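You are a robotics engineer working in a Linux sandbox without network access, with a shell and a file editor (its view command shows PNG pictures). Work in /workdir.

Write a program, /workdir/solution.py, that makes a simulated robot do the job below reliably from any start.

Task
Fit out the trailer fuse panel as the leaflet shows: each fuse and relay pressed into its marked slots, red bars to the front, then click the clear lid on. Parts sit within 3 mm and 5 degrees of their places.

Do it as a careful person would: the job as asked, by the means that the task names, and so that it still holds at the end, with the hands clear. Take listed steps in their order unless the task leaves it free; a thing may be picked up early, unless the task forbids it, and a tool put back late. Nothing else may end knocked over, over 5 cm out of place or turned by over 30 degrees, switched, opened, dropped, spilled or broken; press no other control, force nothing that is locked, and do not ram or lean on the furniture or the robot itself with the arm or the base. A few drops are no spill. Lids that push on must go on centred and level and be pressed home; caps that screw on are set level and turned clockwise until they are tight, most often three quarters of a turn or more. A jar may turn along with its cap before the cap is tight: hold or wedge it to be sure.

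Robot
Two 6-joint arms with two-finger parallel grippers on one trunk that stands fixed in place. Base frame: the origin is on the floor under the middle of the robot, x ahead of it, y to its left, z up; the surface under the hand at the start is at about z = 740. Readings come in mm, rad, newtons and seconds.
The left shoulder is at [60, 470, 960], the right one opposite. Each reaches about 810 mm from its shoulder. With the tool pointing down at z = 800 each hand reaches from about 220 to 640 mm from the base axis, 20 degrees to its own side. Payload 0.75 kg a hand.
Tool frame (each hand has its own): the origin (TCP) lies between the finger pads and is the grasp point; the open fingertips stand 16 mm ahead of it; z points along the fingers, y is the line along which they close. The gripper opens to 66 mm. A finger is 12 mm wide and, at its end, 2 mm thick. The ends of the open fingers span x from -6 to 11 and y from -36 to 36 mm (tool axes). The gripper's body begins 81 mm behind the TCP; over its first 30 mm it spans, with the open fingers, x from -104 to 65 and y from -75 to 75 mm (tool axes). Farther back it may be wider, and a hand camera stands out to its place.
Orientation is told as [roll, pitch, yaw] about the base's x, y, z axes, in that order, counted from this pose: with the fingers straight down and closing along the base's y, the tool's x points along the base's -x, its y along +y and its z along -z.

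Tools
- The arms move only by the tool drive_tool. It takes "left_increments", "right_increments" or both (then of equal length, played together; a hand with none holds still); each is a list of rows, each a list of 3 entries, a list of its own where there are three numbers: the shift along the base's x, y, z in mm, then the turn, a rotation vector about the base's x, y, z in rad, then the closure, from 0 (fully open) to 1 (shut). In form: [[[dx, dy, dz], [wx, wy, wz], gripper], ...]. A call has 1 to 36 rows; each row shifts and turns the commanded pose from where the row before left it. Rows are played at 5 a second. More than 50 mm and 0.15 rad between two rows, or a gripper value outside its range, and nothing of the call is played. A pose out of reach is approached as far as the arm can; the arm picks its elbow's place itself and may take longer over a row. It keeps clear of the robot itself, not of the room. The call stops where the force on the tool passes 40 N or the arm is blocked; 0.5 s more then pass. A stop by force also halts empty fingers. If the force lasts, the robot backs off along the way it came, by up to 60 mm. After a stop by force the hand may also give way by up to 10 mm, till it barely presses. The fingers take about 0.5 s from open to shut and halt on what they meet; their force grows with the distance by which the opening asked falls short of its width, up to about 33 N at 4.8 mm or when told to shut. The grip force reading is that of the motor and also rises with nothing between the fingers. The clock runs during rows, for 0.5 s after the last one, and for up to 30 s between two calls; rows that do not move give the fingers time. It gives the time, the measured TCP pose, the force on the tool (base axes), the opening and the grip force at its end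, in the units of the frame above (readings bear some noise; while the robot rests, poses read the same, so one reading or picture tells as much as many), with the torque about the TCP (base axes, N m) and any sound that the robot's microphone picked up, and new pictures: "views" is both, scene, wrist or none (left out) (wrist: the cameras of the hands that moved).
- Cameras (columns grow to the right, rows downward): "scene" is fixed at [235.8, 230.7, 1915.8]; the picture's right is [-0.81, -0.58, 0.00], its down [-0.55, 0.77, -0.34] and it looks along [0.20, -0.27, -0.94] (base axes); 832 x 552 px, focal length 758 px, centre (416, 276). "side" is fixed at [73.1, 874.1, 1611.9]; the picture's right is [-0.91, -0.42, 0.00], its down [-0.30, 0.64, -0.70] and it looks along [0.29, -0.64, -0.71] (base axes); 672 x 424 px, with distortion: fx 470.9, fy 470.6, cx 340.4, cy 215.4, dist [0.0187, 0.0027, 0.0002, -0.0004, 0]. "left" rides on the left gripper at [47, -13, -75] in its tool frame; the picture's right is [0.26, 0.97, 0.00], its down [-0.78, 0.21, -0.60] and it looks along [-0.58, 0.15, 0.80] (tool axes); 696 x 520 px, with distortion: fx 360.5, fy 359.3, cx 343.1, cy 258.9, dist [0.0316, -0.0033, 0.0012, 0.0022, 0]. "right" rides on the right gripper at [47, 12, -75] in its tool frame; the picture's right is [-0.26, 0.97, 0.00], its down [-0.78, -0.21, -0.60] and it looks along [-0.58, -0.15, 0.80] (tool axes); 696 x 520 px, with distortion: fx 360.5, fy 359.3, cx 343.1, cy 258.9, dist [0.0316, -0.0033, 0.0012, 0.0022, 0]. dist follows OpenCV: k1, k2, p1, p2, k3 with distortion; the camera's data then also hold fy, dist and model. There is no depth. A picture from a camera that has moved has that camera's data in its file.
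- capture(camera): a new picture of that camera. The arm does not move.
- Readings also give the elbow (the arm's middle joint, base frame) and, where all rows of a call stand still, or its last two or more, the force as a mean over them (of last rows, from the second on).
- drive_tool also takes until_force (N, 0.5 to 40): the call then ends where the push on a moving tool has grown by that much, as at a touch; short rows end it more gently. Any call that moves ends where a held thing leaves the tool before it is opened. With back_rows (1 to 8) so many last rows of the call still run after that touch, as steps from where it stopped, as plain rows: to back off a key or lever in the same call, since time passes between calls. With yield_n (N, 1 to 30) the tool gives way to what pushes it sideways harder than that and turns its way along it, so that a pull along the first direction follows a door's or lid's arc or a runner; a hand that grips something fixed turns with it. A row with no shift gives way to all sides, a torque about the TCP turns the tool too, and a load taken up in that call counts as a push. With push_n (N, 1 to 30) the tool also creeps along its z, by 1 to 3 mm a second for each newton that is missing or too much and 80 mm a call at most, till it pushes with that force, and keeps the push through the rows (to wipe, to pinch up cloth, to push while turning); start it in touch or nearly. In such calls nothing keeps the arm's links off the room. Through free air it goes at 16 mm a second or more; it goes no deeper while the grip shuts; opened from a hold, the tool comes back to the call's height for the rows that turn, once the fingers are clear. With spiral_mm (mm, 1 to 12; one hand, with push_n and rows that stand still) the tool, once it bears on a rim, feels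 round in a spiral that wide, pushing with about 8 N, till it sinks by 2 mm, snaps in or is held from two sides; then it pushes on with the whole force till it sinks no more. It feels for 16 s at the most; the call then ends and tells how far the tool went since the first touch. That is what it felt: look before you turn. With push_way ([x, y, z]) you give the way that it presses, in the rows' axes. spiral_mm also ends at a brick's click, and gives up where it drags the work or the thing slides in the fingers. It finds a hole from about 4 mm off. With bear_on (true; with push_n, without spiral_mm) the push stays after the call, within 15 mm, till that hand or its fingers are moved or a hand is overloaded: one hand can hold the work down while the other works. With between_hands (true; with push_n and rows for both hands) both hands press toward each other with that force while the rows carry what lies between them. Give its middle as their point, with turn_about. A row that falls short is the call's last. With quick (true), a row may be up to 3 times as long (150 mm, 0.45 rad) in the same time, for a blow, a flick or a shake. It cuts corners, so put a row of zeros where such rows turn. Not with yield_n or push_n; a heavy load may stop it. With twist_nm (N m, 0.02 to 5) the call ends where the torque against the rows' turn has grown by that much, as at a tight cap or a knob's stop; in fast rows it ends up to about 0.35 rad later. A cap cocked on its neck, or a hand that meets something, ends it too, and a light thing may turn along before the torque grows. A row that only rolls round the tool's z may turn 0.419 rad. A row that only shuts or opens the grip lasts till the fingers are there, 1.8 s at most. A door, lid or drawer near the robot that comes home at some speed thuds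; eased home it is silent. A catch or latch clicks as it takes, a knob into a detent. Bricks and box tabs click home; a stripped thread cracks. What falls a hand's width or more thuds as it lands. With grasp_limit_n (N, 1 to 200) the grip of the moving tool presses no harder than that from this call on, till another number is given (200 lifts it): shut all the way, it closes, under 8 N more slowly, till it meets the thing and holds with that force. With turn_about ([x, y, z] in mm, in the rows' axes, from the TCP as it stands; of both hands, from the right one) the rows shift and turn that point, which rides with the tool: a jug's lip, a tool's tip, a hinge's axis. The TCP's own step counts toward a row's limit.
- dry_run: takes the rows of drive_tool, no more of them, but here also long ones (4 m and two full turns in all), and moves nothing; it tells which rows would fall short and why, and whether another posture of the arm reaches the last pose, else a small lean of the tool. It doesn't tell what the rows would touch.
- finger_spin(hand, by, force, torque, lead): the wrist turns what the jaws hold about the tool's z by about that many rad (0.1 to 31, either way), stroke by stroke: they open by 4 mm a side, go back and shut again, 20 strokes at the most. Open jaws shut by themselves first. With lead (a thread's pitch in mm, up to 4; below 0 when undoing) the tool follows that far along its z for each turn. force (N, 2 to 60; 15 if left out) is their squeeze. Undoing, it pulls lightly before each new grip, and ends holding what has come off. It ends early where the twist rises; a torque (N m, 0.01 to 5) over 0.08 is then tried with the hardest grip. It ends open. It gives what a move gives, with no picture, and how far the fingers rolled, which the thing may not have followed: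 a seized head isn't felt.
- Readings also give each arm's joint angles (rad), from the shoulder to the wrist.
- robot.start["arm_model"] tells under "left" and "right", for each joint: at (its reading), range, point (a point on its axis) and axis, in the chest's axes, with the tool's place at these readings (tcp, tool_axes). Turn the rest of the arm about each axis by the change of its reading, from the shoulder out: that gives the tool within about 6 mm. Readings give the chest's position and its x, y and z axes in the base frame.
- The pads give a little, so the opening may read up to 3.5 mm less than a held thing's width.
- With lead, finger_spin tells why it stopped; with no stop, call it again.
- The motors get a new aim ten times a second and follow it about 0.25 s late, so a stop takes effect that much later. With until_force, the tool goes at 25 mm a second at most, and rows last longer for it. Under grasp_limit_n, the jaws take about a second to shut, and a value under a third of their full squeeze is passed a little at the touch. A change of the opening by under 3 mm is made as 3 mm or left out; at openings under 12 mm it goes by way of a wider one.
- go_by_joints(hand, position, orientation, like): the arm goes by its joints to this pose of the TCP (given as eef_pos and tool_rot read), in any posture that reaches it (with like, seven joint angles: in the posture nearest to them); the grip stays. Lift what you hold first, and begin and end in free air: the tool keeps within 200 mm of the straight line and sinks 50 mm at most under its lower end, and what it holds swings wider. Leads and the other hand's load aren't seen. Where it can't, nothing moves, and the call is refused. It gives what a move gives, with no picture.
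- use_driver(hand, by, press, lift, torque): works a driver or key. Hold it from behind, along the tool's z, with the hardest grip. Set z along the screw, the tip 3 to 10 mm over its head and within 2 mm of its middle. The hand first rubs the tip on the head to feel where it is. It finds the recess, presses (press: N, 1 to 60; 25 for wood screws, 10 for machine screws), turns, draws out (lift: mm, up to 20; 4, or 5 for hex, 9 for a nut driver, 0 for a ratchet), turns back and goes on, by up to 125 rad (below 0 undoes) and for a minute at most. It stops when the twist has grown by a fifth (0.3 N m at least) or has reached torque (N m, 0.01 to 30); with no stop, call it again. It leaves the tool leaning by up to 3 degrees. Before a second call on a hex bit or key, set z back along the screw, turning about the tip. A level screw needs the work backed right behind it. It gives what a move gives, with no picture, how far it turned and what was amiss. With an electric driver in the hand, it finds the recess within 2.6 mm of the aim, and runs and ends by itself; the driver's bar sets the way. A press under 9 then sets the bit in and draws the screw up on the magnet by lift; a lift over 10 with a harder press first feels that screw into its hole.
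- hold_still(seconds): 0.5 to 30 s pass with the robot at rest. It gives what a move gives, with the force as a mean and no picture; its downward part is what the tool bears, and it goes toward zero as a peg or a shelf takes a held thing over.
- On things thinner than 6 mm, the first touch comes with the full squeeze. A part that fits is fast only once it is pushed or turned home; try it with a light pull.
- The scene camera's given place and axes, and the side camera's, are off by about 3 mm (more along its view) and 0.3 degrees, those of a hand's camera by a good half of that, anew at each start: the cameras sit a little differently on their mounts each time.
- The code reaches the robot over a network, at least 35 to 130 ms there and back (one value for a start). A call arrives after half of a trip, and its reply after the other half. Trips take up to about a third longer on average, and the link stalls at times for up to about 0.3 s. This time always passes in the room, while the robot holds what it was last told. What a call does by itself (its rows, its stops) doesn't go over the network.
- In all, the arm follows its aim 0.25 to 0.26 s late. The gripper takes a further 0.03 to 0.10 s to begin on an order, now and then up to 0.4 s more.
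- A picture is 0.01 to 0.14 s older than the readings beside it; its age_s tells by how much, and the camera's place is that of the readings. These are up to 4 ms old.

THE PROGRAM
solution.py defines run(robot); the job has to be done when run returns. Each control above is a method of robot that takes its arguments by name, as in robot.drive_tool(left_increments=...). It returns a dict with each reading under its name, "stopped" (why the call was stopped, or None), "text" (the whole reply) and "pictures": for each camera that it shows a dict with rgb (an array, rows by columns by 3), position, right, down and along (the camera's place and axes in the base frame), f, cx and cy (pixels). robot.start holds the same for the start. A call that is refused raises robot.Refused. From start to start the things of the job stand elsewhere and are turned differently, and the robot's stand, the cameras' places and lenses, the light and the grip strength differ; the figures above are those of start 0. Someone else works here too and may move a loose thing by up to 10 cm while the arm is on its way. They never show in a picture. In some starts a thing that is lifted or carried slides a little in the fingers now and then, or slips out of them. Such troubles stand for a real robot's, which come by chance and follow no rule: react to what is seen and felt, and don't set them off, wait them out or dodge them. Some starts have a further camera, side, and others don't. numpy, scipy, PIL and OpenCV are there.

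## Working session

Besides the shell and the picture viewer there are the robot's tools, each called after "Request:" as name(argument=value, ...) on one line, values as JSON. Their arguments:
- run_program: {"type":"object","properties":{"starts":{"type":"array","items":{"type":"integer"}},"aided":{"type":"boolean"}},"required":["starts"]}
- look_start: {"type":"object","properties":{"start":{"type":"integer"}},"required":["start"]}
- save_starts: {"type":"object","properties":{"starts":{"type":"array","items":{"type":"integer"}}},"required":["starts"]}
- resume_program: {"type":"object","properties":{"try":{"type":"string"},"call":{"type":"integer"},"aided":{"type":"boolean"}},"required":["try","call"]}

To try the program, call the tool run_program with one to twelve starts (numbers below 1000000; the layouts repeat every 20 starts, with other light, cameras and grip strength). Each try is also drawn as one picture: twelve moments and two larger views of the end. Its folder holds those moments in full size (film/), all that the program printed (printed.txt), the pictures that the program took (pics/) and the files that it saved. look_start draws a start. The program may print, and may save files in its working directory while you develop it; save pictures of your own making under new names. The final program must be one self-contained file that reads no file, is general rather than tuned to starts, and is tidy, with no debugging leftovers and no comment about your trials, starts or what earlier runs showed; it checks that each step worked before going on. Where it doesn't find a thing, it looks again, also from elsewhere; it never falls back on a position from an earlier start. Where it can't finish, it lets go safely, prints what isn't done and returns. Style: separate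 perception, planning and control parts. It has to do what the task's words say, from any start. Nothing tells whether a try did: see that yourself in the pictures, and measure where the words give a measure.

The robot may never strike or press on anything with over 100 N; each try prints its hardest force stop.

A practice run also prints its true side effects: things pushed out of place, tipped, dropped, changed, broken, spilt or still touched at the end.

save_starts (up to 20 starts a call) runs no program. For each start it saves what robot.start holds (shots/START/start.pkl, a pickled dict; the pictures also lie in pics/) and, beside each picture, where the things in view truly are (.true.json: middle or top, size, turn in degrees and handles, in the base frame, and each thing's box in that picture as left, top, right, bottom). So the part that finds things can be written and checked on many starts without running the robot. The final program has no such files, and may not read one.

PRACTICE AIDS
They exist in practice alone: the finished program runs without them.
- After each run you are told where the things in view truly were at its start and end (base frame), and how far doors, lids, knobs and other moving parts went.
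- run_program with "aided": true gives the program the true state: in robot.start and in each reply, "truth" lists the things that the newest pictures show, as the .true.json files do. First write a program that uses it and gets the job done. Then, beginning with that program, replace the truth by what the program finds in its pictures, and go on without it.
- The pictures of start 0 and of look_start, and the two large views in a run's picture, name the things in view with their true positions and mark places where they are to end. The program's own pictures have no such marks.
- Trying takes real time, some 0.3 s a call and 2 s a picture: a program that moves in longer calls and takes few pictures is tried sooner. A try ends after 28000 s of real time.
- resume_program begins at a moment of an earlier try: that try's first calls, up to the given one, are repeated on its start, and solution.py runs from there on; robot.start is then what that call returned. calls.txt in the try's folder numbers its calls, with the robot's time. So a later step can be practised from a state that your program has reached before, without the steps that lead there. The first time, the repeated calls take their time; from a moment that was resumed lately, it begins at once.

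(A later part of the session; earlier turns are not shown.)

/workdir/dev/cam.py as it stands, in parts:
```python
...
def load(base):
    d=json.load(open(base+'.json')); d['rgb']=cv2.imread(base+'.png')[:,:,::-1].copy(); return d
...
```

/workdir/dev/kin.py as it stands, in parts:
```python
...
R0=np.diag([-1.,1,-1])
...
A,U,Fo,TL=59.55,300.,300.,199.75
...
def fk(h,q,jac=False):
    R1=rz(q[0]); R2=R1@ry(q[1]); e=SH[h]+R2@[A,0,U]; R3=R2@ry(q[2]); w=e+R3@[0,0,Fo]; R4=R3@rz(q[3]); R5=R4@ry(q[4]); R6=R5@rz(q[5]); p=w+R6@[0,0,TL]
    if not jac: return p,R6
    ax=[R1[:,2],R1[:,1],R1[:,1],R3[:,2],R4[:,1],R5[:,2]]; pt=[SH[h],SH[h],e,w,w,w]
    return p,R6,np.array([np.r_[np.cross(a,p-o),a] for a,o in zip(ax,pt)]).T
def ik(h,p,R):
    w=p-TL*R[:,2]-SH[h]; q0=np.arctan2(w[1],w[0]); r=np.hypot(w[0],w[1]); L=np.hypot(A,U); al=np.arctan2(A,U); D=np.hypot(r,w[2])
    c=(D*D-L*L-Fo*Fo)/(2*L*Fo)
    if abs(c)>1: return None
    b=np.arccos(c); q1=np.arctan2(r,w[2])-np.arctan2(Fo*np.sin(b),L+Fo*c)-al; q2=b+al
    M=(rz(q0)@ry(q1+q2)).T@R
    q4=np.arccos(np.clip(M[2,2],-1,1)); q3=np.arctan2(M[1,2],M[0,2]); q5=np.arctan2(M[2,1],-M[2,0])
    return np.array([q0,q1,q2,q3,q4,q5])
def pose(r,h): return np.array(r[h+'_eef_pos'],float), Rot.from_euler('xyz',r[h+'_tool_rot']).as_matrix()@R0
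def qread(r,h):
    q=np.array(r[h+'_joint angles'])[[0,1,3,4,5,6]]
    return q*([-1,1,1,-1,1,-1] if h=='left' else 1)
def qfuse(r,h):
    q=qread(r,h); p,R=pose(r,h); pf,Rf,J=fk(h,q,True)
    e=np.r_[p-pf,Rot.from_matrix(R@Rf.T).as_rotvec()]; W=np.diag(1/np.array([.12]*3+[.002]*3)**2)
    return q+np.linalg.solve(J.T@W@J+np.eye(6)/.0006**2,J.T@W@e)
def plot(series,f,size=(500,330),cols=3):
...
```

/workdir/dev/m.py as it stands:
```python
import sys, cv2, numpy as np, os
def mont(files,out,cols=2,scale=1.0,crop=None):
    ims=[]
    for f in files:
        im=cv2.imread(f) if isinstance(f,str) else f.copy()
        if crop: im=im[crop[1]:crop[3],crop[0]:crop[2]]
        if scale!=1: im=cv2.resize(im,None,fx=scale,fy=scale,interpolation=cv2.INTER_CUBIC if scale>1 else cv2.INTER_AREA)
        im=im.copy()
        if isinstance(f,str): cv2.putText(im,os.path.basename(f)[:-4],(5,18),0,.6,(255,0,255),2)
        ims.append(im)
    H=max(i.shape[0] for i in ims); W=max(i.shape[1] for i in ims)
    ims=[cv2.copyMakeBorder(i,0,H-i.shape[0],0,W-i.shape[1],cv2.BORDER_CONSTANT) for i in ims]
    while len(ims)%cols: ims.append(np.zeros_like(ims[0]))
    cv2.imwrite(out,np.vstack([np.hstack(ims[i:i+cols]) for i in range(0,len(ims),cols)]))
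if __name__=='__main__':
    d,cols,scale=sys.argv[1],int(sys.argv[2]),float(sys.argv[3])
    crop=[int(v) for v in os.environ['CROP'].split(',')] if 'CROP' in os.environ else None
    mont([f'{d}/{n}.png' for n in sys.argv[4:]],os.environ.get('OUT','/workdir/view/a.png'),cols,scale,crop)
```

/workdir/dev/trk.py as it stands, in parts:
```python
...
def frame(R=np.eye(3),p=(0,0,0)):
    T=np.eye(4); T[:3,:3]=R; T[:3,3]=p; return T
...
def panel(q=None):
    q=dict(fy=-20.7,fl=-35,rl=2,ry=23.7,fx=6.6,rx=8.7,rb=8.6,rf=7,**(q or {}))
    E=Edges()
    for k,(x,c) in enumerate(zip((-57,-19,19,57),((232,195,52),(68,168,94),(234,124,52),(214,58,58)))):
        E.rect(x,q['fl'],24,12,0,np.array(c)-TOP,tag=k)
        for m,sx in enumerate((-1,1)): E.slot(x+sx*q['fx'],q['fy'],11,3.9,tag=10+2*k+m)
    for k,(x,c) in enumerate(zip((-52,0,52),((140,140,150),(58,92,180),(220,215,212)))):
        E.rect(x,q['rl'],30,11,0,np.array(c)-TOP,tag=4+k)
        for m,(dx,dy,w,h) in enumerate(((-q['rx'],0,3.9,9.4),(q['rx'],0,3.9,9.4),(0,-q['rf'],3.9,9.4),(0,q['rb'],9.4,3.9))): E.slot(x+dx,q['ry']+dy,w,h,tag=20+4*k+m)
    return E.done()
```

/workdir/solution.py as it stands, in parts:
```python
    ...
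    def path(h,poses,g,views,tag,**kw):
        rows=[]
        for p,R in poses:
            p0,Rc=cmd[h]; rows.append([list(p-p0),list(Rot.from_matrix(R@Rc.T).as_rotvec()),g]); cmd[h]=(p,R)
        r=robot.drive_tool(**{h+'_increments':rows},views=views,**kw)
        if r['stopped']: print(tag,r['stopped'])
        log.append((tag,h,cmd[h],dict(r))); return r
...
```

View /workdir/view/a.png

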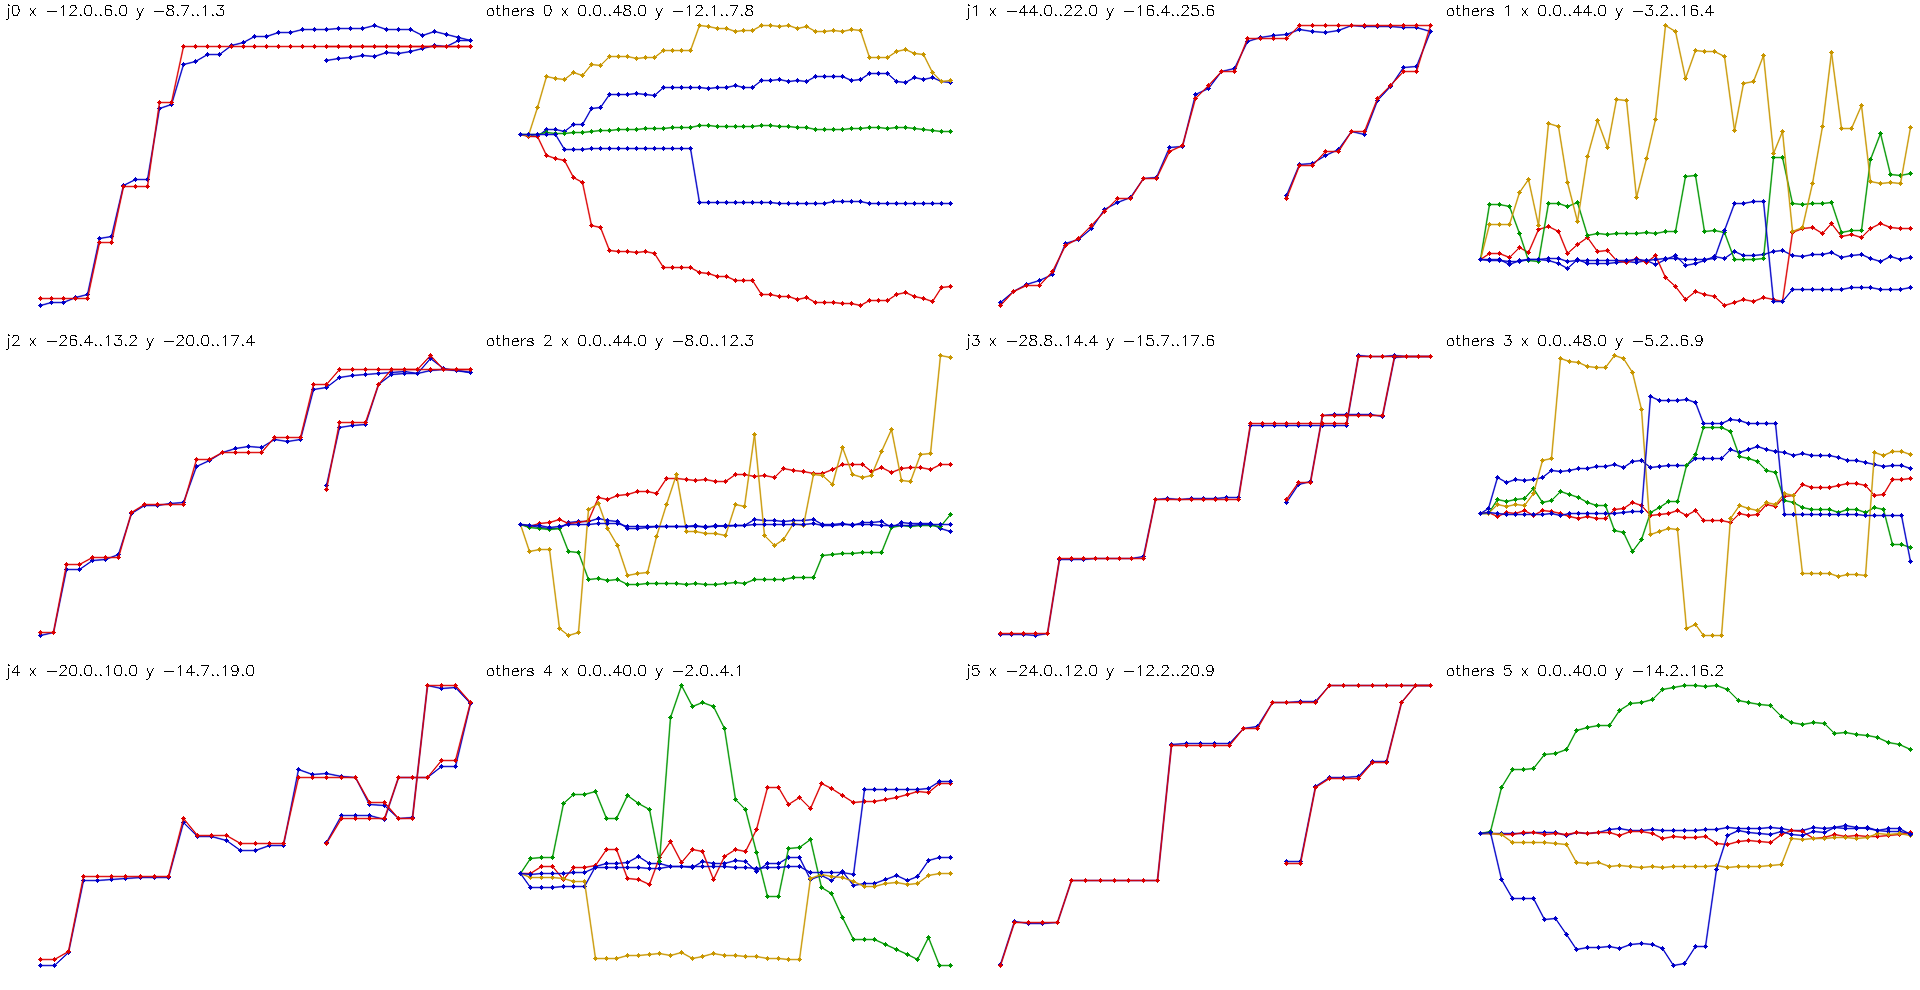

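```bash
cd /workdir; cat > dev/t12.py <<'EOF'
import sys; sys.path.insert(0,'/workdir/dev')
from kin import *
import pickle
log=pickle.load(open('runs/006_start3/log.pkl','rb'))
S=[]
np.set_printoptions(suppress=True,linewidth=200)
for j in (5,3,1):
    L=[l for l in log if l[0]=='j%d'%j]
    print('joint',j)
    for l in L:
        r=l[3]; p,R=pose(r,'right'); pc,Rc=l[2]
        print(np.round(p-pc,1),np.round(np.array(r['right_tool_rot'])*1e3),np.round(Rot.from_matrix(Rc@R0).as_euler('xyz')*1e3),np.round((qread(r,'right')-ik('right',pc,Rc))*1e3),r['right_ft_force'],r['right_torque'],r['t'])
EOF
python3 dev/t12.py | head -100
```

```text
joint 5
[-1.8 -1.5 -2.3] [   5. -251.  185.] [   0. -262.  175.] [ -5.  -3.  13.  16.  -8. -24.] [0.4, -0.5, 0.7] [-0.01, -0.05, 0.08] 187.2
[-1.9 -1.6 -2.4] [   5. -251.  185.] [   0. -262.  173.] [ -5.  -3.  13.  16.  -8. -25.] [0.3, -0.3, 0.4] [0.03, -0.08, 0.1] 188.0
[-2.3 -1.9 -3.7] [   7. -251.  178.] [   1. -262.  172.] [ -5.  -3.  18.  16. -13. -18.] [2.3, 3.0, -0.3] [-0.01, 0.06, 0.02] 189.0
[-2.3 -2.1 -4.2] [   9. -251.  176.] [   1. -262.  171.] [ -5.  -3.  20.  15. -15. -18.] [2.2, 2.7, 0.6] [-0.05, 0.06, 0.03] 189.8
[-2.3 -2.1 -4.3] [   7. -251.  176.] [   1. -262.  170.] [ -5.  -3.  20.  15. -15. -19.] [0.9, -0.2, -0.6] [0.02, 0.02, 0.05] 190.5
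[-2.4 -2.1 -4.4] [   7. -251.  176.] [   2. -262.  168.] [ -5.  -3.  20.  15. -15. -20.] [0.4, 0.1, 0.4] [-0.01, 0.05, 0.04] 191.3
[-2.4 -2.  -4.6] [   9. -251.  176.] [   2. -262.  167.] [ -5.  -3.  22.  15. -17. -19.] [2.6, 1.5, 0.3] [-0.04, 0.08, 0.01] 192.1
[-2.4 -2.1 -4.7] [   7. -251.  176.] [   2. -262.  166.] [ -5.  -3.  22.  15. -17. -21.] [2.4, 3.0, -0.1] [-0.04, 0.09, 0.01] 192.9
[-2.2 -2.1 -4.7] [  11. -253.  169.] [   3. -262.  165.] [ -5.  -3.  22.  15. -19. -15.] [1.3, 0.8, 1.5] [-0.03, 0.04, 0.07] 193.7
[-2.2 -2.3 -5.4] [   9. -253.  169.] [   3. -262.  163.] [ -5.  -3.  25.  13. -20. -14.] [2.8, 2.7, 1.2] [-0.02, 0.06, 0.05] 194.4
[-2.3 -2.5 -5.5] [   9. -253.  169.] [   3. -262.  162.] [ -5.  -3.  25.  13. -20. -15.] [2.0, 1.3, -0.7] [0.07, 0.0, 0.07] 195.2
[-2.4 -2.5 -5.6] [   9. -253.  169.] [   3. -262.  163.] [ -5.  -3.  25.  13. -20. -14.] [1.7, 0.2, -0.1] [0.08, -0.02, 0.04] 196.0
[-2.4 -2.5 -5.6] [   9. -253.  169.] [   3. -262.  165.] [ -3.  -3.  25.  13. -20. -13.] [1.5, 1.3, -0.1] [0.05, 0.03, 0.04] 196.8
[-2.7 -2.8 -5.9] [   9. -251.  169.] [   2. -262.  166.] [ -3.  -3.  27.  13. -20. -12.] [2.7, 3.5, 0.4] [-0.07, 0.07, 0.01] 197.6
[-2.9 -3.2 -6.4] [   7. -251.  170.] [   2. -262.  167.] [ -3.  -3.  27.  13. -20. -10.] [1.2, 2.4, -0.5] [-0.03, 0.06, 0.02] 198.3
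[-2.9 -3.3 -6.4] [   7. -251.  170.] [   2. -262.  168.] [ -3.  -3.  27.  13. -20.  -9.] [1.6, 2.3, -0.4] [-0.03, 0.03, 0.02] 199.1
[-3.  -3.3 -6.5] [   7. -251.  170.] [   1. -262.  170.] [ -3.  -4.  27.  13. -20.  -8.] [1.2, 2.1, -0.2] [0.0, 0.08, 0.02] 199.9
[-3.  -3.4 -6.5] [   7. -251.  170.] [   1. -262.  171.] [ -3.  -4.  29.  13. -20.  -7.] [1.4, 2.1, 0.1] [-0.06, 0.04, 0.09] 200.7
[-2.9 -3.2 -6.6] [   7. -251.  171.] [   1. -262.  172.] [ -3.  -4.  29.  13. -22.  -8.] [3.1, 3.4, 0.6] [-0.09, 0.02, -0.03] 201.4
[-3.  -3.3 -6.6] [   7. -251.  171.] [   0. -262.  173.] [ -3.  -4.  29.  13. -22.  -6.] [1.5, 2.1, -0.8] [-0.05, -0.01, -0.03] 202.2
[-3.2 -3.6 -6.7] [   7. -250.  172.] [   0. -262.  175.] [ -3.  -4.  29.  13. -20.  -5.] [-0.3, -0.6, -0.8] [0.05, -0.05, -0.04] 203.0
[-3.2 -3.5 -6.7] [   7. -250.  172.] [  -0. -262.  176.] [ -3.  -4.  29.  13. -20.  -4.] [0.7, 0.1, -0.8] [-0.03, -0.03, -0.01] 203.8
[-4.2 -4.9 -6.6] [   0. -244.  174.] [  -1. -262.  177.] [ -3.  -4.  29.  13. -12.  -6.] [-2.7, -3.7, -0.3] [0.04, -0.06, -0.05] 204.6
[-4.5 -5.3 -6.5] [  -4. -243.  176.] [  -1. -262.  178.] [-3. -4. 29. 13. -8. -5.] [-3.3, -3.7, -1.2] [0.04, -0.02, -0.06] 205.4
[-4.4 -5.2 -6.3] [  -4. -243.  176.] [  -1. -262.  180.] [-3. -4. 27. 13. -8. -5.] [-2.0, -2.3, 0.6] [-0.08, 0.02, -0.09] 206.1
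[-4.3 -5.1 -6.3] [  -4. -243.  176.] [  -2. -262.  181.] [-3. -4. 27. 13. -8. -4.] [-1.5, -3.0, 0.8] [-0.02, 0.03, -0.02] 206.9
[-4.2 -5.  -6.2] [  -4. -243.  176.] [  -2. -262.  182.] [-3. -4. 27. 13. -8. -3.] [-2.1, -3.3, -0.1] [-0.01, 0.02, -0.04] 207.7
[-4.2 -4.9 -6.1] [  -2. -243.  176.] [  -2. -262.  183.] [-3. -4. 27. 13. -8. -2.] [-1.8, -3.3, 0.2] [0.02, -0.01, -0.03] 208.5
[-4.1 -4.8 -6.3] [  -2. -243.  176.] [  -3. -262.  184.] [-3. -4. 25. 13. -8. -1.] [-2.0, -3.0, -0.7] [-0.01, -0.01, -0.04] 209.2
[-4.2 -4.4 -6.3] [  -3. -242.  192.] [  -3. -262.  186.] [ -3.  -3.  25.  16.  -8. -15.] [-2.2, -1.5, 0.3] [-0.06, 0.01, -0.06] 210.0
[-4.1 -4.3 -6.2] [  -3. -242.  192.] [  -3. -262.  187.] [ -3.  -3.  25.  16.  -8. -14.] [-2.7, -1.9, -0.4] [-0.01, -0.01, 0.0] 210.8
[-4.4 -4.3 -5.8] [  -3. -242.  192.] [  -4. -262.  188.] [ -3.  -3.  25.  16.  -8. -13.] [-2.2, -2.2, -0.1] [0.01, -0.01, 0.0] 211.6
[-4.3 -4.3 -5.8] [  -3. -242.  192.] [  -4. -262.  189.] [ -3.  -3.  25.  16.  -8. -12.] [-2.3, -1.5, 0.0] [0.03, -0.01, -0.05] 212.4
[-4.3 -4.2 -5.7] [  -3. -242.  192.] [  -4. -262.  191.] [ -3.  -3.  23.  16.  -8. -11.] [-1.4, -2.4, -0.4] [-0.02, -0.03, 0.0] 213.1
[-4.3 -4.3 -5.6] [  -3. -242.  192.] [  -5. -262.  192.] [-3. -3. 23. 16. -8. -9.] [-2.1, -2.6, -0.5] [0.06, -0.05, -0.01] 213.9
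[-4.2 -4.2 -5.6] [  -3. -242.  192.] [  -5. -262.  193.] [-3. -3. 23. 16. -8. -8.] [-1.6, -2.5, -0.7] [0.04, -0.02, -0.02] 214.7
[-4.2 -4.1 -5.5] [  -3. -243.  197.] [  -5. -262.  194.] [ -3.  -3.  23.  16.  -8. -12.] [-1.8, -2.7, 0.2] [0.03, -0.07, 0.0] 215.5
[-4.1 -4.  -5.4] [  -3. -243.  197.] [  -5. -262.  196.] [ -5.  -3.  23.  16.  -8. -11.] [-1.6, -1.5, -0.6] [0.05, -0.08, -0.05] 216.2
[-4.  -4.  -5.3] [  -3. -244.  197.] [  -6. -262.  197.] [ -5.  -3.  22.  16.  -8. -10.] [-1.7, -2.6, 0.1] [0.06, -0.04, 0.0] 217.0
[-4.  -3.9 -5.3] [  -4. -244.  195.] [  -6. -262.  198.] [-5. -3. 22. 16. -8. -8.] [-2.7, -1.2, -0.6] [0.04, -0.05, 0.0] 217.8
[-3.6 -3.7 -5.3] [  -4. -245.  201.] [  -6. -262.  199.] [ -5.  -3.  22.  16.  -8. -12.] [-0.2, 0.3, -0.2] [-0.04, 0.03, -0.03] 218.6
joint 3
[-0.6 -5.7 -3.5] [  -2. -255.  178.] [   0. -262.  175.] [ -6.  -8.  25.   6. -12. -12.] [-0.7, -0.9, 0.3] [0.01, -0.08, 0.0] 43.3
[-0.8 -5.5 -3.6] [   0. -253.  176.] [   1. -261.  174.] [ -6.  -8.  25.   7. -12. -12.] [0.2, -0.3, 0.1] [0.04, -0.04, 0.02] 44.0
[-1.6 -5.3 -3.6] [   0. -253.  178.] [   2. -260.  173.] [ -6.  -8.  25.   5. -12. -12.] [0.3, 0.2, 0.4] [-0.01, -0.04, 0.06] 44.8
[-2.3 -4.7 -3.9] [   5. -248.  174.] [   3. -260.  173.] [ -6.  -8.  25.  12. -12. -12.] [0.3, -0.3, 0.2] [0.03, -0.04, 0.03] 45.6
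[-2.3 -4.9 -3.9] [   5. -248.  174.] [   3. -259.  172.] [ -6.  -8.  25.  11. -12. -12.] [1.5, 2.2, 0.5] [-0.01, 0.03, 0.0] 46.4
[-2.1 -5.  -3.9] [   5. -248.  174.] [   4. -258.  171.] [ -6.  -8.  25.  10. -12. -12.] [1.2, 2.7, 0.2] [-0.05, -0.01, 0.03] 47.2
[-2.1 -5.3 -3.9] [   3. -246.  174.] [   5. -257.  170.] [ -6.  -8.  25.   9. -12. -12.] [-0.2, -0.4, 0.2] [0.04, -0.09, 0.03] 47.9
[-2.  -5.4 -3.8] [   3. -246.  174.] [   6. -257.  170.] [ -6.  -8.  25.   7. -10. -12.] [-0.1, -0.5, -0.8] [-0.03, -0.04, 0.03] 48.7
[-1.9 -5.5 -3.8] [   3. -246.  174.] [   7. -256.  169.] [ -5.  -8.  25.   6. -10. -12.] [1.7, 1.3, 0.8] [-0.05, 0.01, 0.02] 49.5
[-3.2 -5.8 -4.2] [   5. -239.  171.] [   8. -255.  168.] [ -5.  -8.  25.  12.  -6. -12.] [-2.2, -3.3, -0.5] [0.06, -0.06, 0.01] 50.3
[-3.1 -5.8 -4. ] [   7. -239.  170.] [   9. -255.  168.] [ -5.  -8.  25.  11.  -6. -12.] [-1.5, -2.1, 0.2] [0.0, -0.05, 0.0] 51.1
[-2.9 -5.8 -3.9] [   7. -239.  170.] [  10. -254.  167.] [ -5.  -8.  25.  10.  -6. -12.] [-2.4, -2.1, -0.6] [0.04, -0.05, -0.02] 51.9
[-2.7 -5.9 -3.9] [   7. -239.  170.] [  10. -253.  166.] [ -5.  -8.  25.   8.  -6. -12.] [-1.6, -1.8, 0.3] [-0.09, 0.01, -0.01] 52.6
[-2.8 -5.6 -3.8] [   7. -239.  170.] [  10. -254.  167.] [ -5.  -8.  25.  10.  -6. -12.] [-0.2, 1.3, 0.0] [-0.05, -0.03, 0.0] 53.5
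[-3.  -5.5 -3.8] [   7. -239.  170.] [   9. -255.  168.] [ -5.  -8.  25.  11.  -6. -12.] [-1.7, -1.9, -0.4] [0.01, -0.02, -0.03] 54.3
[-3.1 -5.3 -3.8] [   7. -239.  170.] [   8. -255.  168.] [ -5.  -8.  23.  12.  -6. -12.] [-1.3, -2.8, 0.2] [0.01, -0.01, -0.03] 55.0
[-3.2 -5.2 -3.8] [   7. -241.  169.] [   7. -256.  169.] [ -5.  -8.  23.  13.  -6. -12.] [-1.8, -2.4, -0.2] [0.02, -0.03, 0.03] 55.8
[-3.2 -4.6 -3.7] [   7. -241.  169.] [   6. -257.  170.] [ -5.  -8.  23.  14.  -6. -12.] [-0.2, 0.1, 0.7] [-0.06, 0.01, 0.0] 56.6
[-3.3 -4.4 -3.8] [   9. -241.  169.] [   5. -257.  170.] [ -5.  -8.  23.  16.  -8. -12.] [0.3, 0.6, 0.4] [-0.06, 0.02, -0.01] 57.4
[-1.8 -4.5 -3.5] [   5. -250.  169.] [   4. -258.  171.] [ -5.  -8.  25.   9. -13.  -7.] [2.4, 3.1, 0.3] [-0.03, 0.06, 0.05] 58.2
[-2.1 -4.5 -3.7] [   5. -250.  171.] [   3. -259.  172.] [ -5.  -8.  25.  10. -13.  -7.] [2.4, 2.0, 1.1] [-0.07, 0.06, 0.02] 58.9
[-2.3 -4.4 -3.8] [   5. -250.  171.] [   3. -260.  173.] [ -5.  -8.  25.  11. -13.  -7.] [2.3, 0.9, 0.1] [0.01, 0.03, 0.02] 59.7
[-2.5 -4.3 -3.9] [   5. -250.  171.] [   2. -260.  173.] [ -5.  -8.  25.  12. -13.  -7.] [2.4, 1.2, -0.3] [0.02, 0.07, 0.02] 60.5
[-2.4 -3.8 -4.2] [   7. -252.  171.] [   1. -261.  174.] [ -5.  -8.  27.  14. -17.  -7.] [2.8, 1.5, 0.4] [-0.06, 0.05, -0.05] 61.3
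[-2.9 -3.8 -4.5] [   7. -252.  173.] [   0. -262.  175.] [ -5.  -8.  27.  15. -17.  -7.] [0.6, 1.3, 0.5] [-0.04, 0.04, -0.09] 62.3
[-3.2 -3.8 -4.6] [   7. -252.  173.] [  -1. -263.  175.] [ -5.  -8.  29.  16. -17.  -8.] [0.0, 1.7, -0.7] [0.02, -0.03, -0.05] 63.1
[-3.3 -3.7 -4.7] [   7. -252.  173.] [  -2. -263.  176.] [ -5.  -8.  29.  17. -17.  -8.] [0.7, 0.5, -0.7] [-0.03, 0.01, -0.05] 63.8
[-3.5 -3.6 -4.7] [   7. -252.  173.] [  -3. -264.  177.] [ -5.  -8.  29.  18. -17.  -8.] [-0.9, -0.1, -1.1] [0.0, -0.04, -0.06] 64.6
[-3.1 -4.8 -4.6] [  -3. -251.  176.] [  -3. -265.  177.] [ -5.  -8.  29.  11. -12.  -8.] [-3.2, -3.6, -0.6] [0.06, 0.0, -0.04] 65.4
[-3.2 -4.7 -4.5] [  -3. -251.  176.] [  -4. -265.  178.] [ -5.  -8.  27.  12. -12.  -8.] [-1.9, -2.6, -0.1] [0.0, 0.03, -0.04] 66.2
[-3.4 -4.5 -4.4] [  -3. -253.  178.] [  -5. -266.  179.] [ -5.  -8.  27.  13. -12.  -8.] [-2.3, -2.2, 0.6] [0.04, 0.02, -0.05] 66.9
[-3.5 -4.3 -4.5] [  -3. -253.  178.] [  -6. -267.  179.] [ -5.  -8.  27.  14. -12.  -8.] [-1.8, -2.4, -0.1] [0.06, -0.03, -0.03] 67.7
[-3.7 -4.3 -4.5] [  -3. -251.  178.] [  -7. -268.  180.] [ -5.  -6.  27.  15. -12.  -8.] [-2.8, -4.0, -1.1] [0.07, 0.03, -0.05] 68.5
[-3.8 -4.2 -4.4] [  -3. -253.  178.] [  -8. -268.  181.] [ -5.  -6.  27.  17. -12.  -8.] [-3.7, -3.0, 0.3] [0.08, -0.01, -0.01] 69.3
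[-3.8 -4.  -4.4] [  -4. -253.  181.] [  -9. -269.  181.] [ -5.  -6.  25.  18. -12. -12.] [-1.8, -1.6, -0.2] [-0.03, -0.01, -0.05] 70.1
[-3.9 -3.9 -4.4] [  -4. -253.  181.] [ -10. -270.  182.] [ -5.  -6.  25.  19. -12. -12.] [-1.3, -2.0, 0.7] [0.05, 0.05, -0.07] 70.8
[-2.7 -3.8 -4.4] [  -5. -258.  185.] [ -11. -270.  183.] [ -5.  -6.  25.  13. -15. -12.] [-0.4, -1.2, -0.1] [0.0, 0.05, -0.06] 71.6
[-2.8 -3.6 -4.3] [  -7. -260.  185.] [ -11. -271.  183.] [ -5.  -6.  25.  14. -15. -12.] [-1.4, -1.4, 0.5] [0.03, 0.05, -0.04] 72.4
[-3.  -3.5 -4.3] [  -7. -260.  185.] [ -12. -272.  184.] [ -5.  -6.  25.  16. -15. -12.] [-0.7, -0.7, 0.0] [0.06, 0.05, -0.05] 73.2
[-3.1 -3.4 -4.4] [  -7. -260.  185.] [ -13. -273.  185.] [ -5.  -6.  25.  17. -15. -12.] [-1.0, -1.1, -0.9] [0.04, 0.0, -0.05] 73.9
[-3.2 -3.3 -4.4] [  -7. -260.  185.] [ -14. -273.  185.] [ -5.  -6.  25.  18. -15. -12.] [0.9, 1.1, 0.3] [0.0, 0.07, -0.04] 74.7
[-3.4 -3.3 -4.6] [  -7. -260.  185.] [ -15. -274.  186.] [ -5.  -6.  25.  19. -15. -12.] [1.0, 1.6, 0.1] [-0.02, 0.06, -0.07] 75.5
[-3.5 -3.2 -4.6] [  -7. -260.  185.] [ -16. -275.  187.] [ -5.  -6.  25.  20. -15. -12.] [-1.8, -1.9, -1.0] [0.06, -0.01, -0.04] 76.3
[-3.6 -3.1 -4.6] [  -7. -260.  185.] [ -17. -276.  188.] [ -5.  -6.  25.  22. -15. -12.] [-2.3, -1.6, 0.0] [0.03, 0.04, -0.06] 77.1
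[-3.1 -4.8 -4.3] [ -16. -260.  190.] [ -18. -276.  188.] [ -5.  -6.  25.  14. -10. -12.] [-3.7, -3.9, 0.0] [0.08, -0.01, -0.05] 77.8
[-3.2 -4.7 -4.3] [ -16. -262.  190.] [ -18. -277.  189.] [ -5.  -6.  25.  15. -10. -12.] [-1.7, -2.8, -0.4] [0.02, 0.08, -0.08] 78.7
[-3.2 -4.2 -4.3] [ -16. -262.  190.] [ -19. -278.  190.] [ -5.  -6.  23.  16. -10. -12.] [0.4, -0.7, 0.0] [-0.03, 0.07, -0.09] 79.5
[-3.3 -4.1 -4.3] [ -16. -262.  190.] [ -20. -278.  190.] [ -5.  -6.  23.  17. -10. -12.] [-1.1, 0.1, 0.3] [-0.02, 0.03, -0.06] 80.3
[-3.4 -4.  -4.4] [ -16. -262.  192.] [ -21. -279.  191.] [ -5.  -6.  23.  19. -10. -14.] [-2.9, -1.7, 0.5] [0.07, -0.03, -0.06] 81.0
joint 1
[-0.5 -1.5 -0.8] [  14. -264.  178.] [   0. -262.  175.] [ -5. -11.  23.   9. -24. -12.] [0.8, 1.2, 1.7] [0.0, 0.06, 0.01] 115.4
[-1.6 -1.9 -2.5] [  10. -257.  178.] [  -1. -260.  175.] [ -5.  -8.  23.  13. -22. -12.] [-2.4, -2.3, 1.3] [0.01, -0.02, 0.02] 116.2
[-1.4 -1.8 -1.5] [  10. -257.  178.] [  -3. -259.  175.] [ -5. -10.  23.  13. -22. -12.] [-0.9, -1.3, 1.1] [0.02, -0.05, -0.03] 116.9
[-1.2 -1.8 -0.9] [  10. -257.  178.] [  -4. -257.  176.] [ -5. -10.  23.  13. -22. -12.] [0.4, 0.2, 0.1] [-0.1, 0.02, -0.02] 117.7
[-1.4 -2.4 -0.7] [   5. -255.  180.] [  -5. -256.  176.] [ -5. -12.  23.  11. -20. -12.] [-0.1, -0.5, 2.1] [0.05, -0.03, 0.06] 118.5
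[-1.3 -2.6 -0.9] [   2. -253.  180.] [  -7. -254.  176.] [ -5. -11.  23.   9. -19. -12.] [0.3, 1.1, 1.5] [-0.05, 0.06, 0.05] 119.3
[-1.  -2.2  0.1] [   4. -255.  180.] [  -8. -253.  177.] [ -5. -13.  25.   9. -22. -12.] [0.2, -0.3, 1.5] [-0.06, 0.04, 0.0] 120.0Exception ignored on flushing sys.stdout:
BrokenPipeError: [Errno 32] Broken pipe
```

```bash
cd /workdir; cat > dev/t13.py <<'EOF'
import sys; sys.path.insert(0,'/workdir/dev')
from kin import *
import pickle
np.set_printoptions(suppress=True,linewidth=200,precision=2)
S=[]
for run in ('006','005'):
    log=[l for l in pickle.load(open(f'runs/{run}_start3/log.pkl','rb')) if l[1]=='right']
    D=[];Tq=[]
    for l in log:
        r=l[3]; q=qfuse(r,'right'); p,R,J=fk('right',q,True); W=np.r_[np.array(r.get('right_mean force',r['right_ft_force']))*1e-3,r['right_torque']]
        D.append((ik('right',*l[2])-q)*1e3); Tq.append(-J.T@W)
    D=np.array(D);Tq=np.array(Tq)
    for j in range(6): S.append((f'{run} j{j}',[(D[:,j],Tq[:,j])]))
plot(S,'view/a.png',cols=3,size=(600,260))
EOF
python3 dev/t13.py
```

```text
(no output)
```

View /workdir/view/a.png

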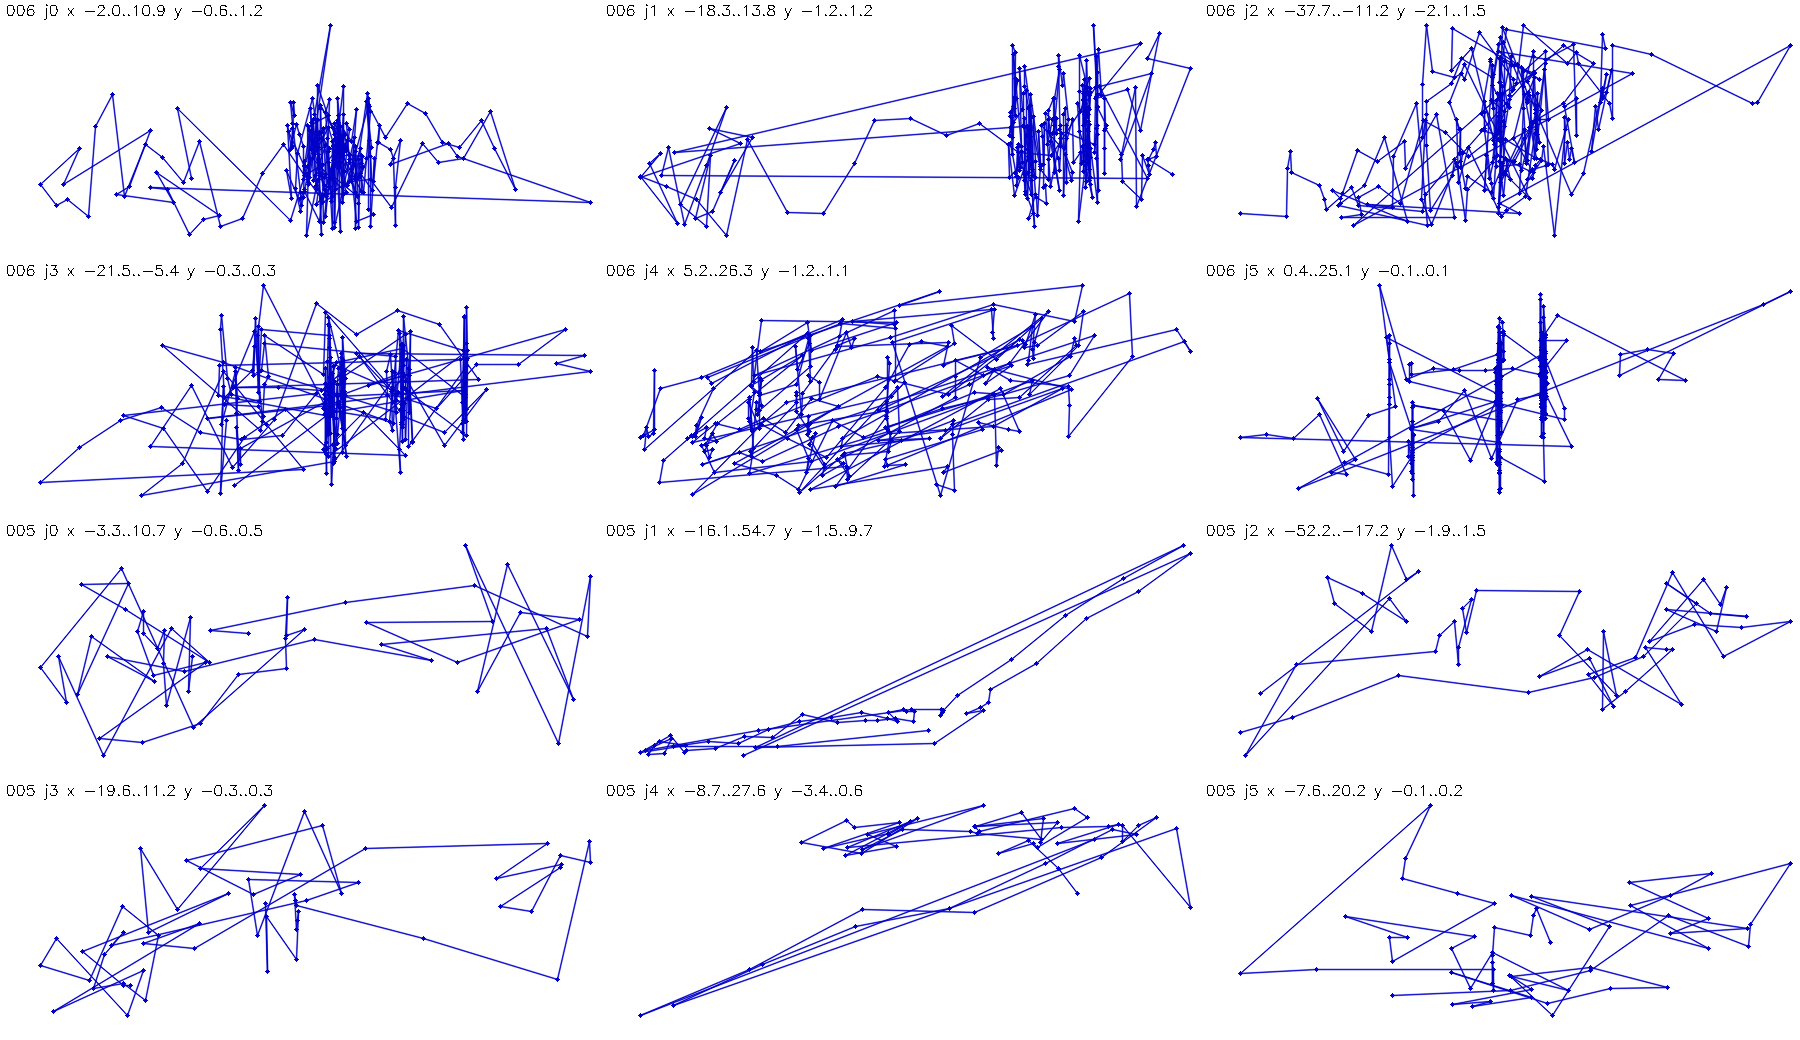

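```bash
cd /workdir; sed -i 's/fy=-20.7,fl=-35,rl=2,ry=23.7,fx=6.6,rx=8.7,rb=8.6,rf=7,/fy=-21,fl=-35.35,rl=1.7,ry=24,fx=6.6,rx=8.8,rb=8.85,rf=7.2,/' dev/trk.py
cat > dev/exp.py <<'EOF'
import sys, pickle
sys.path.insert(0,'/workdir/dev')
from kin import *
from trk import *
np.set_printoptions(suppress=True,linewidth=200,precision=2)
def ori(yaw=0,pitch=0,roll=0): return Rot.from_euler('z',yaw,degrees=True).as_matrix()@Rot.from_euler('xy',[roll,pitch],degrees=True).as_matrix()@R0
def err(A,B): return np.r_[A[:3,3]-B[:3,3],Rot.from_matrix(A[:3,:3]@B[:3,:3].T).as_rotvec()]
def add(A,e): return frame(Rot.from_rotvec(e[3:]).as_matrix()@A[:3,:3],A[:3,3]+e[:3])
LOG=[]
class Arm:
    def __init__(s,robot,h,offs=np.zeros(6)):
        s.robot,s.h,s.offs=robot,h,np.array(offs,float); s.r=robot.start; s.cmd=s.read(); s.g=0. if s.r[h+'_width']>60 else 1.
    def read(s): return frame(*pose(s.r,s.h)[::-1])
    def true(s): return frame(*fk(s.h,qfuse(s.r,s.h)+s.offs)[::-1])
    def toread(s,T): return frame(*fk(s.h,ik(s.h,T[:3,3],T[:3,:3])-s.offs)[::-1])
    def path(s,poses,views='none',tag='',**kw):
        rows=[]
        for T in poses:
            e=err(T,s.cmd); rows.append([list(e[:3]),list(e[3:]),s.g]); s.cmd=T
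        s.r=r=s.robot.drive_tool(**{s.h+'_increments':rows},views=views,**kw)
        if r['stopped']: print(tag,'STOP',r['stopped'])
        LOG.append((tag,s.h,s.cmd,dict(r))); return r
    def line(s,T,step=30,extra=0,**kw):
        e=err(T,s.cmd); n=int(max(1,np.ceil(np.linalg.norm(e[:3])/step),np.ceil(np.linalg.norm(e[3:])/0.12)))
        return s.path([add(s.cmd,e*k/n) for k in range(1,n+1)]+[T]*extra,**kw)
    def go(s,T,**kw): return s.line(s.toread(T),**kw)
    def settle(s,T,tol=.4,n=14):
        G=s.toread(T)
        for i in range(n):
            e=err(G,s.read())
            if np.linalg.norm(e[:2])<tol and abs(e[2])<2*tol and np.linalg.norm(e[3:])<.012: break
            s.line(add(s.cmd,e*[.8,.8,1,.7,.7,.7]),tag='settle')
        print('settle',i,err(G,s.read())*[1,1,1,1e3,1e3,1e3])
    def grip(s,g,**kw): s.g=g; return s.path([s.cmd]*4,**kw)
    def show(s,tag):
        r=s.r; print(tag,s.true()[:3,3],'F',r[s.h+'_ft_force'],'w',r[s.h+'_width'],r[s.h+'_gripper_force'],[l for l in r['text'].split('\n') if not l.startswith(('left','right','chest','t:'))])
def truth(r,name): return [(t['centre'],t.get('yaw',t.get('turn'))) for t in r.get('truth',[]) if name in t['name']]
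def dump(): pickle.dump(LOG,open('log.pkl','wb'))
EOF
cat shots/3/pics/000_scene.true.json | head -c 900
cat > solution.py <<'EOF'
import sys
sys.path.insert(0,'/workdir/dev')
from exp import *
def run(robot):
    try: main(robot)
    finally: dump()
def main(robot):
    L=Arm(robot,'left'); R=Arm(robot,'right',np.array([10,25,-36,-42,19,-7])*1e-3)
    L.go(frame(ori(-30,0),[300,400,1000]))
    T=frame(ori(-13,-20),[503,-225,783])
    R.go(add(T,[0,0,60,0,0,0]),views='wrist')
    R.go(add(T,[0,0,15,0,0,0])); R.settle(T); R.path([R.cmd],views='wrist'); R.show('pre')
    R.grip(1.,views='wrist'); R.show('grip')
    for k in range(5): R.line(add(R.cmd,[0,0,5,0,0,0]),extra=2); R.show('up')
    R.line(add(R.cmd,[0,0,40,0,0,0]),views='wrist'); R.show('up')
    T=frame(ori(0,-20),[474,-30,793])
    R.go(add(T,[0,0,50,0,0,0]),views='wrist'); R.settle(add(T,[0,0,20,0,0,0])); r=R.path([R.cmd],views='both'); R.show('hover'); print(r['truth'][:3])
EOF
```

```text
{"time_s": 0.0, "things": [{"name": "plug-in relay", "centre": [440.0, -211.0, 767.0], "size": [28.0, 28.0, 37.0], "yaw": -13.0, "tilt": 0, "foot_top_z": [749.0, 786.0], "box": [325, 142, 350, 169]}, {"name": "plug-in relay", "centre": [503.0, -225.0, 767.0], "size": [28.0, 28.0, 37.0], "yaw": -103.0, "tilt": 0, "foot_top_z": [749.0, 786.0], "box": [279, 151, 305, 178]}, {"name": "plug-in relay", "centre": [378.0, -197.0, 767.0], "size": [28.0, 28.0, 37.0], "yaw": 167.0, "tilt": 0, "foot_top_z": [749.0, 786.0], "box": [370, 133, 394, 160]}, {"name": "maxi fuse", "centre": [466.0, 222.0, 765.0], "size": [29.0, 9.0, 34.0], "yaw": -61.0, "tilt": 0, "foot_top_z": [747.0, 782.0], "box": [440, 441, 461, 460]}, {"name": "maxi fuse", "centre": [385.0, 178.0, 765.0], "size": [29.0, 9.0, 34.0], "yaw": -61.0, "tilt": 0, "foot_top_z":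 [747.0, 782.0], "box": [480, 385, 502, 403]}, {"name": "maxi fuse
```

Request:
run_program(starts=[3], aided=true)

```text
start 3: the program ran to its end; ended at 41 s after 41 calls; force stops 0; side effects: fp stop is still touched; picture: runs/007_start3/film.png
truly, at the start (base frame, mm): plug-in relay middle [440.0, -211.0, 767.0], turned -13.0 degrees; plug-in relay middle [503.0, -225.0, 767.0], turned -103.0 degrees; plug-in relay middle [378.0, -197.0, 767.0], turned 167.0 degrees; maxi fuse middle [466.0, 222.0, 765.0], turned -61.0 degrees; maxi fuse middle [385.0, 178.0, 765.0], turned -61.0 degrees; maxi fuse middle [507.0, 244.0, 765.0], turned -61.0 degrees; maxi fuse middle [426.0, 200.0, 765.0], turned -61.0 degrees; clear panel lid middle [297.0, 2.0, 770.0], turned -99.0 degrees; wooden fuse block middle [446.0, 211.0, 750.0], turned -61.0 degrees; banded short socket middle [360.0, 385.0, 759.0], turned -61.0 degrees; wooden relay block middle [440.0, -211.0, 750.0], turned -103.0 degrees; banded short socket middle [435.0, 380.0, 759.0], turned -77.0 degrees; banded deep socket middle [520.0, 380.0, 778.0], turned -109.0 degrees; banded short socket middle [370.0, 450.0, 759.0], turned -135.0 degrees; banded short socket middle [445.0, 445.0, 759.0], turned -93.0 degrees; fuse panel leaflet middle [682.0, -89.0, 873.0], turned -83.0 degrees
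truly, at the end (base frame, mm): plug-in relay middle [440.0, -211.0, 767.0], turned -13.0 degrees; plug-in relay middle [477.0, -28.0, 800.0], turned -90.0 degrees; plug-in relay middle [378.0, -197.0, 767.0], turned 167.0 degrees; maxi fuse middle [466.0, 222.0, 765.0], turned -61.0 degrees; maxi fuse middle [385.0, 178.0, 765.0], turned -61.0 degrees; maxi fuse middle [507.0, 244.0, 765.0], turned -61.0 degrees; maxi fuse middle [426.0, 200.0, 765.0], turned -61.0 degrees; clear panel lid middle [297.0, 2.0, 770.0], turned -99.0 degrees; wooden relay block middle [440.0, -211.0, 750.0], turned -103.0 degrees; fuse panel leaflet middle [682.0, -89.0, 873.0], turned -83.0 degrees; wooden fuse block middle [446.0, 211.0, 750.0], turned -61.0 degrees; banded short socket middle [360.0, 385.0, 759.0], turned -61.0 degrees; banded short socket middle [370.0, 450.0, 759.0], turned -135.0 degrees; banded short socket middle [435.0, 380.0, 759.0], turned -77.0 degrees; banded short socket middle [445.0, 445.0, 759.0], turned -93.0 degrees; banded deep socket middle [520.0, 380.0, 778.0], turned -109.0 degrees
settle 13 [-0.87  0.19 -0.52  0.87 -5.03 -5.42]
pre [ 503.96 -225.21  783.76] F [-0.8, -0.6, -1.7] w 65.9 0.1 []
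grip [ 504.99 -224.89  784.48] F [-0.7, -0.6, 0.4] w 26.4 32.8 []
up [ 504.25 -225.99  785.59] F [-0.2, 0.1, -1.1] w 26.4 33.3 []
up [ 504.55 -226.09  791.28] F [-0.6, 0.3, -3.6] w 26.4 32.5 []
up [ 504.52 -225.98  796.45] F [0.0, -0.5, -2.8] w 26.4 33.2 []
up [ 504.99 -225.8   800.98] F [0.4, 0.5, -3.5] w 26.4 33.2 []
up [ 504.97 -225.96  806.06] F [-0.5, -0.2, -3.8] w 26.4 32.8 []
up [ 506.35 -225.9   846.58] F [-0.7, -0.6, -2.7] w 26.4 32.8 []
settle 13 [-2.09 -1.55 -4.08 -8.97  8.07  2.55]
hover [475.55 -28.15 816.79] F [-0.3, 0.5, 0.6] w 26.4 33.0 []
[{'name': 'plug-in relay', 'centre': [440.0, -211.0, 767.0], 'size': [28.0, 28.0, 37.0], 'yaw': -13.0, 'tilt': 0, 'foot_top_z': [749.0, 786.0]}, {'name': 'plug-in relay', 'centre': [477.0, -28.0, 800.0], 'size': [28.0, 28.0, 37.0], 'yaw': -90.0, 'tilt': 1, 'foot_top_z': [781.0, 819.0]}, {'name': 'plug-in relay', 'centre': [378.0, -197.0, 767.0], 'size': [28.0, 28.0, 37.0], 'yaw': 167.0, 'tilt': 0, 'foot_top_z': [749.0, 786.0]}]
```

```bash
cd /workdir; ls runs/007_start3/pics | grep png | tr '\n' ' '; cd runs/007_start3; python3 ../../dev/m.py pics 3 0.9 $(ls pics | grep 'right.png' | sed 's/.png//' | tail -6)
```

```text
000_left.png 000_right.png 000_scene.png 000_side.png 002_right.png 021_right.png 022_right.png 029_right.png 031_right.png 048_right.png 048_scene.png 
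```

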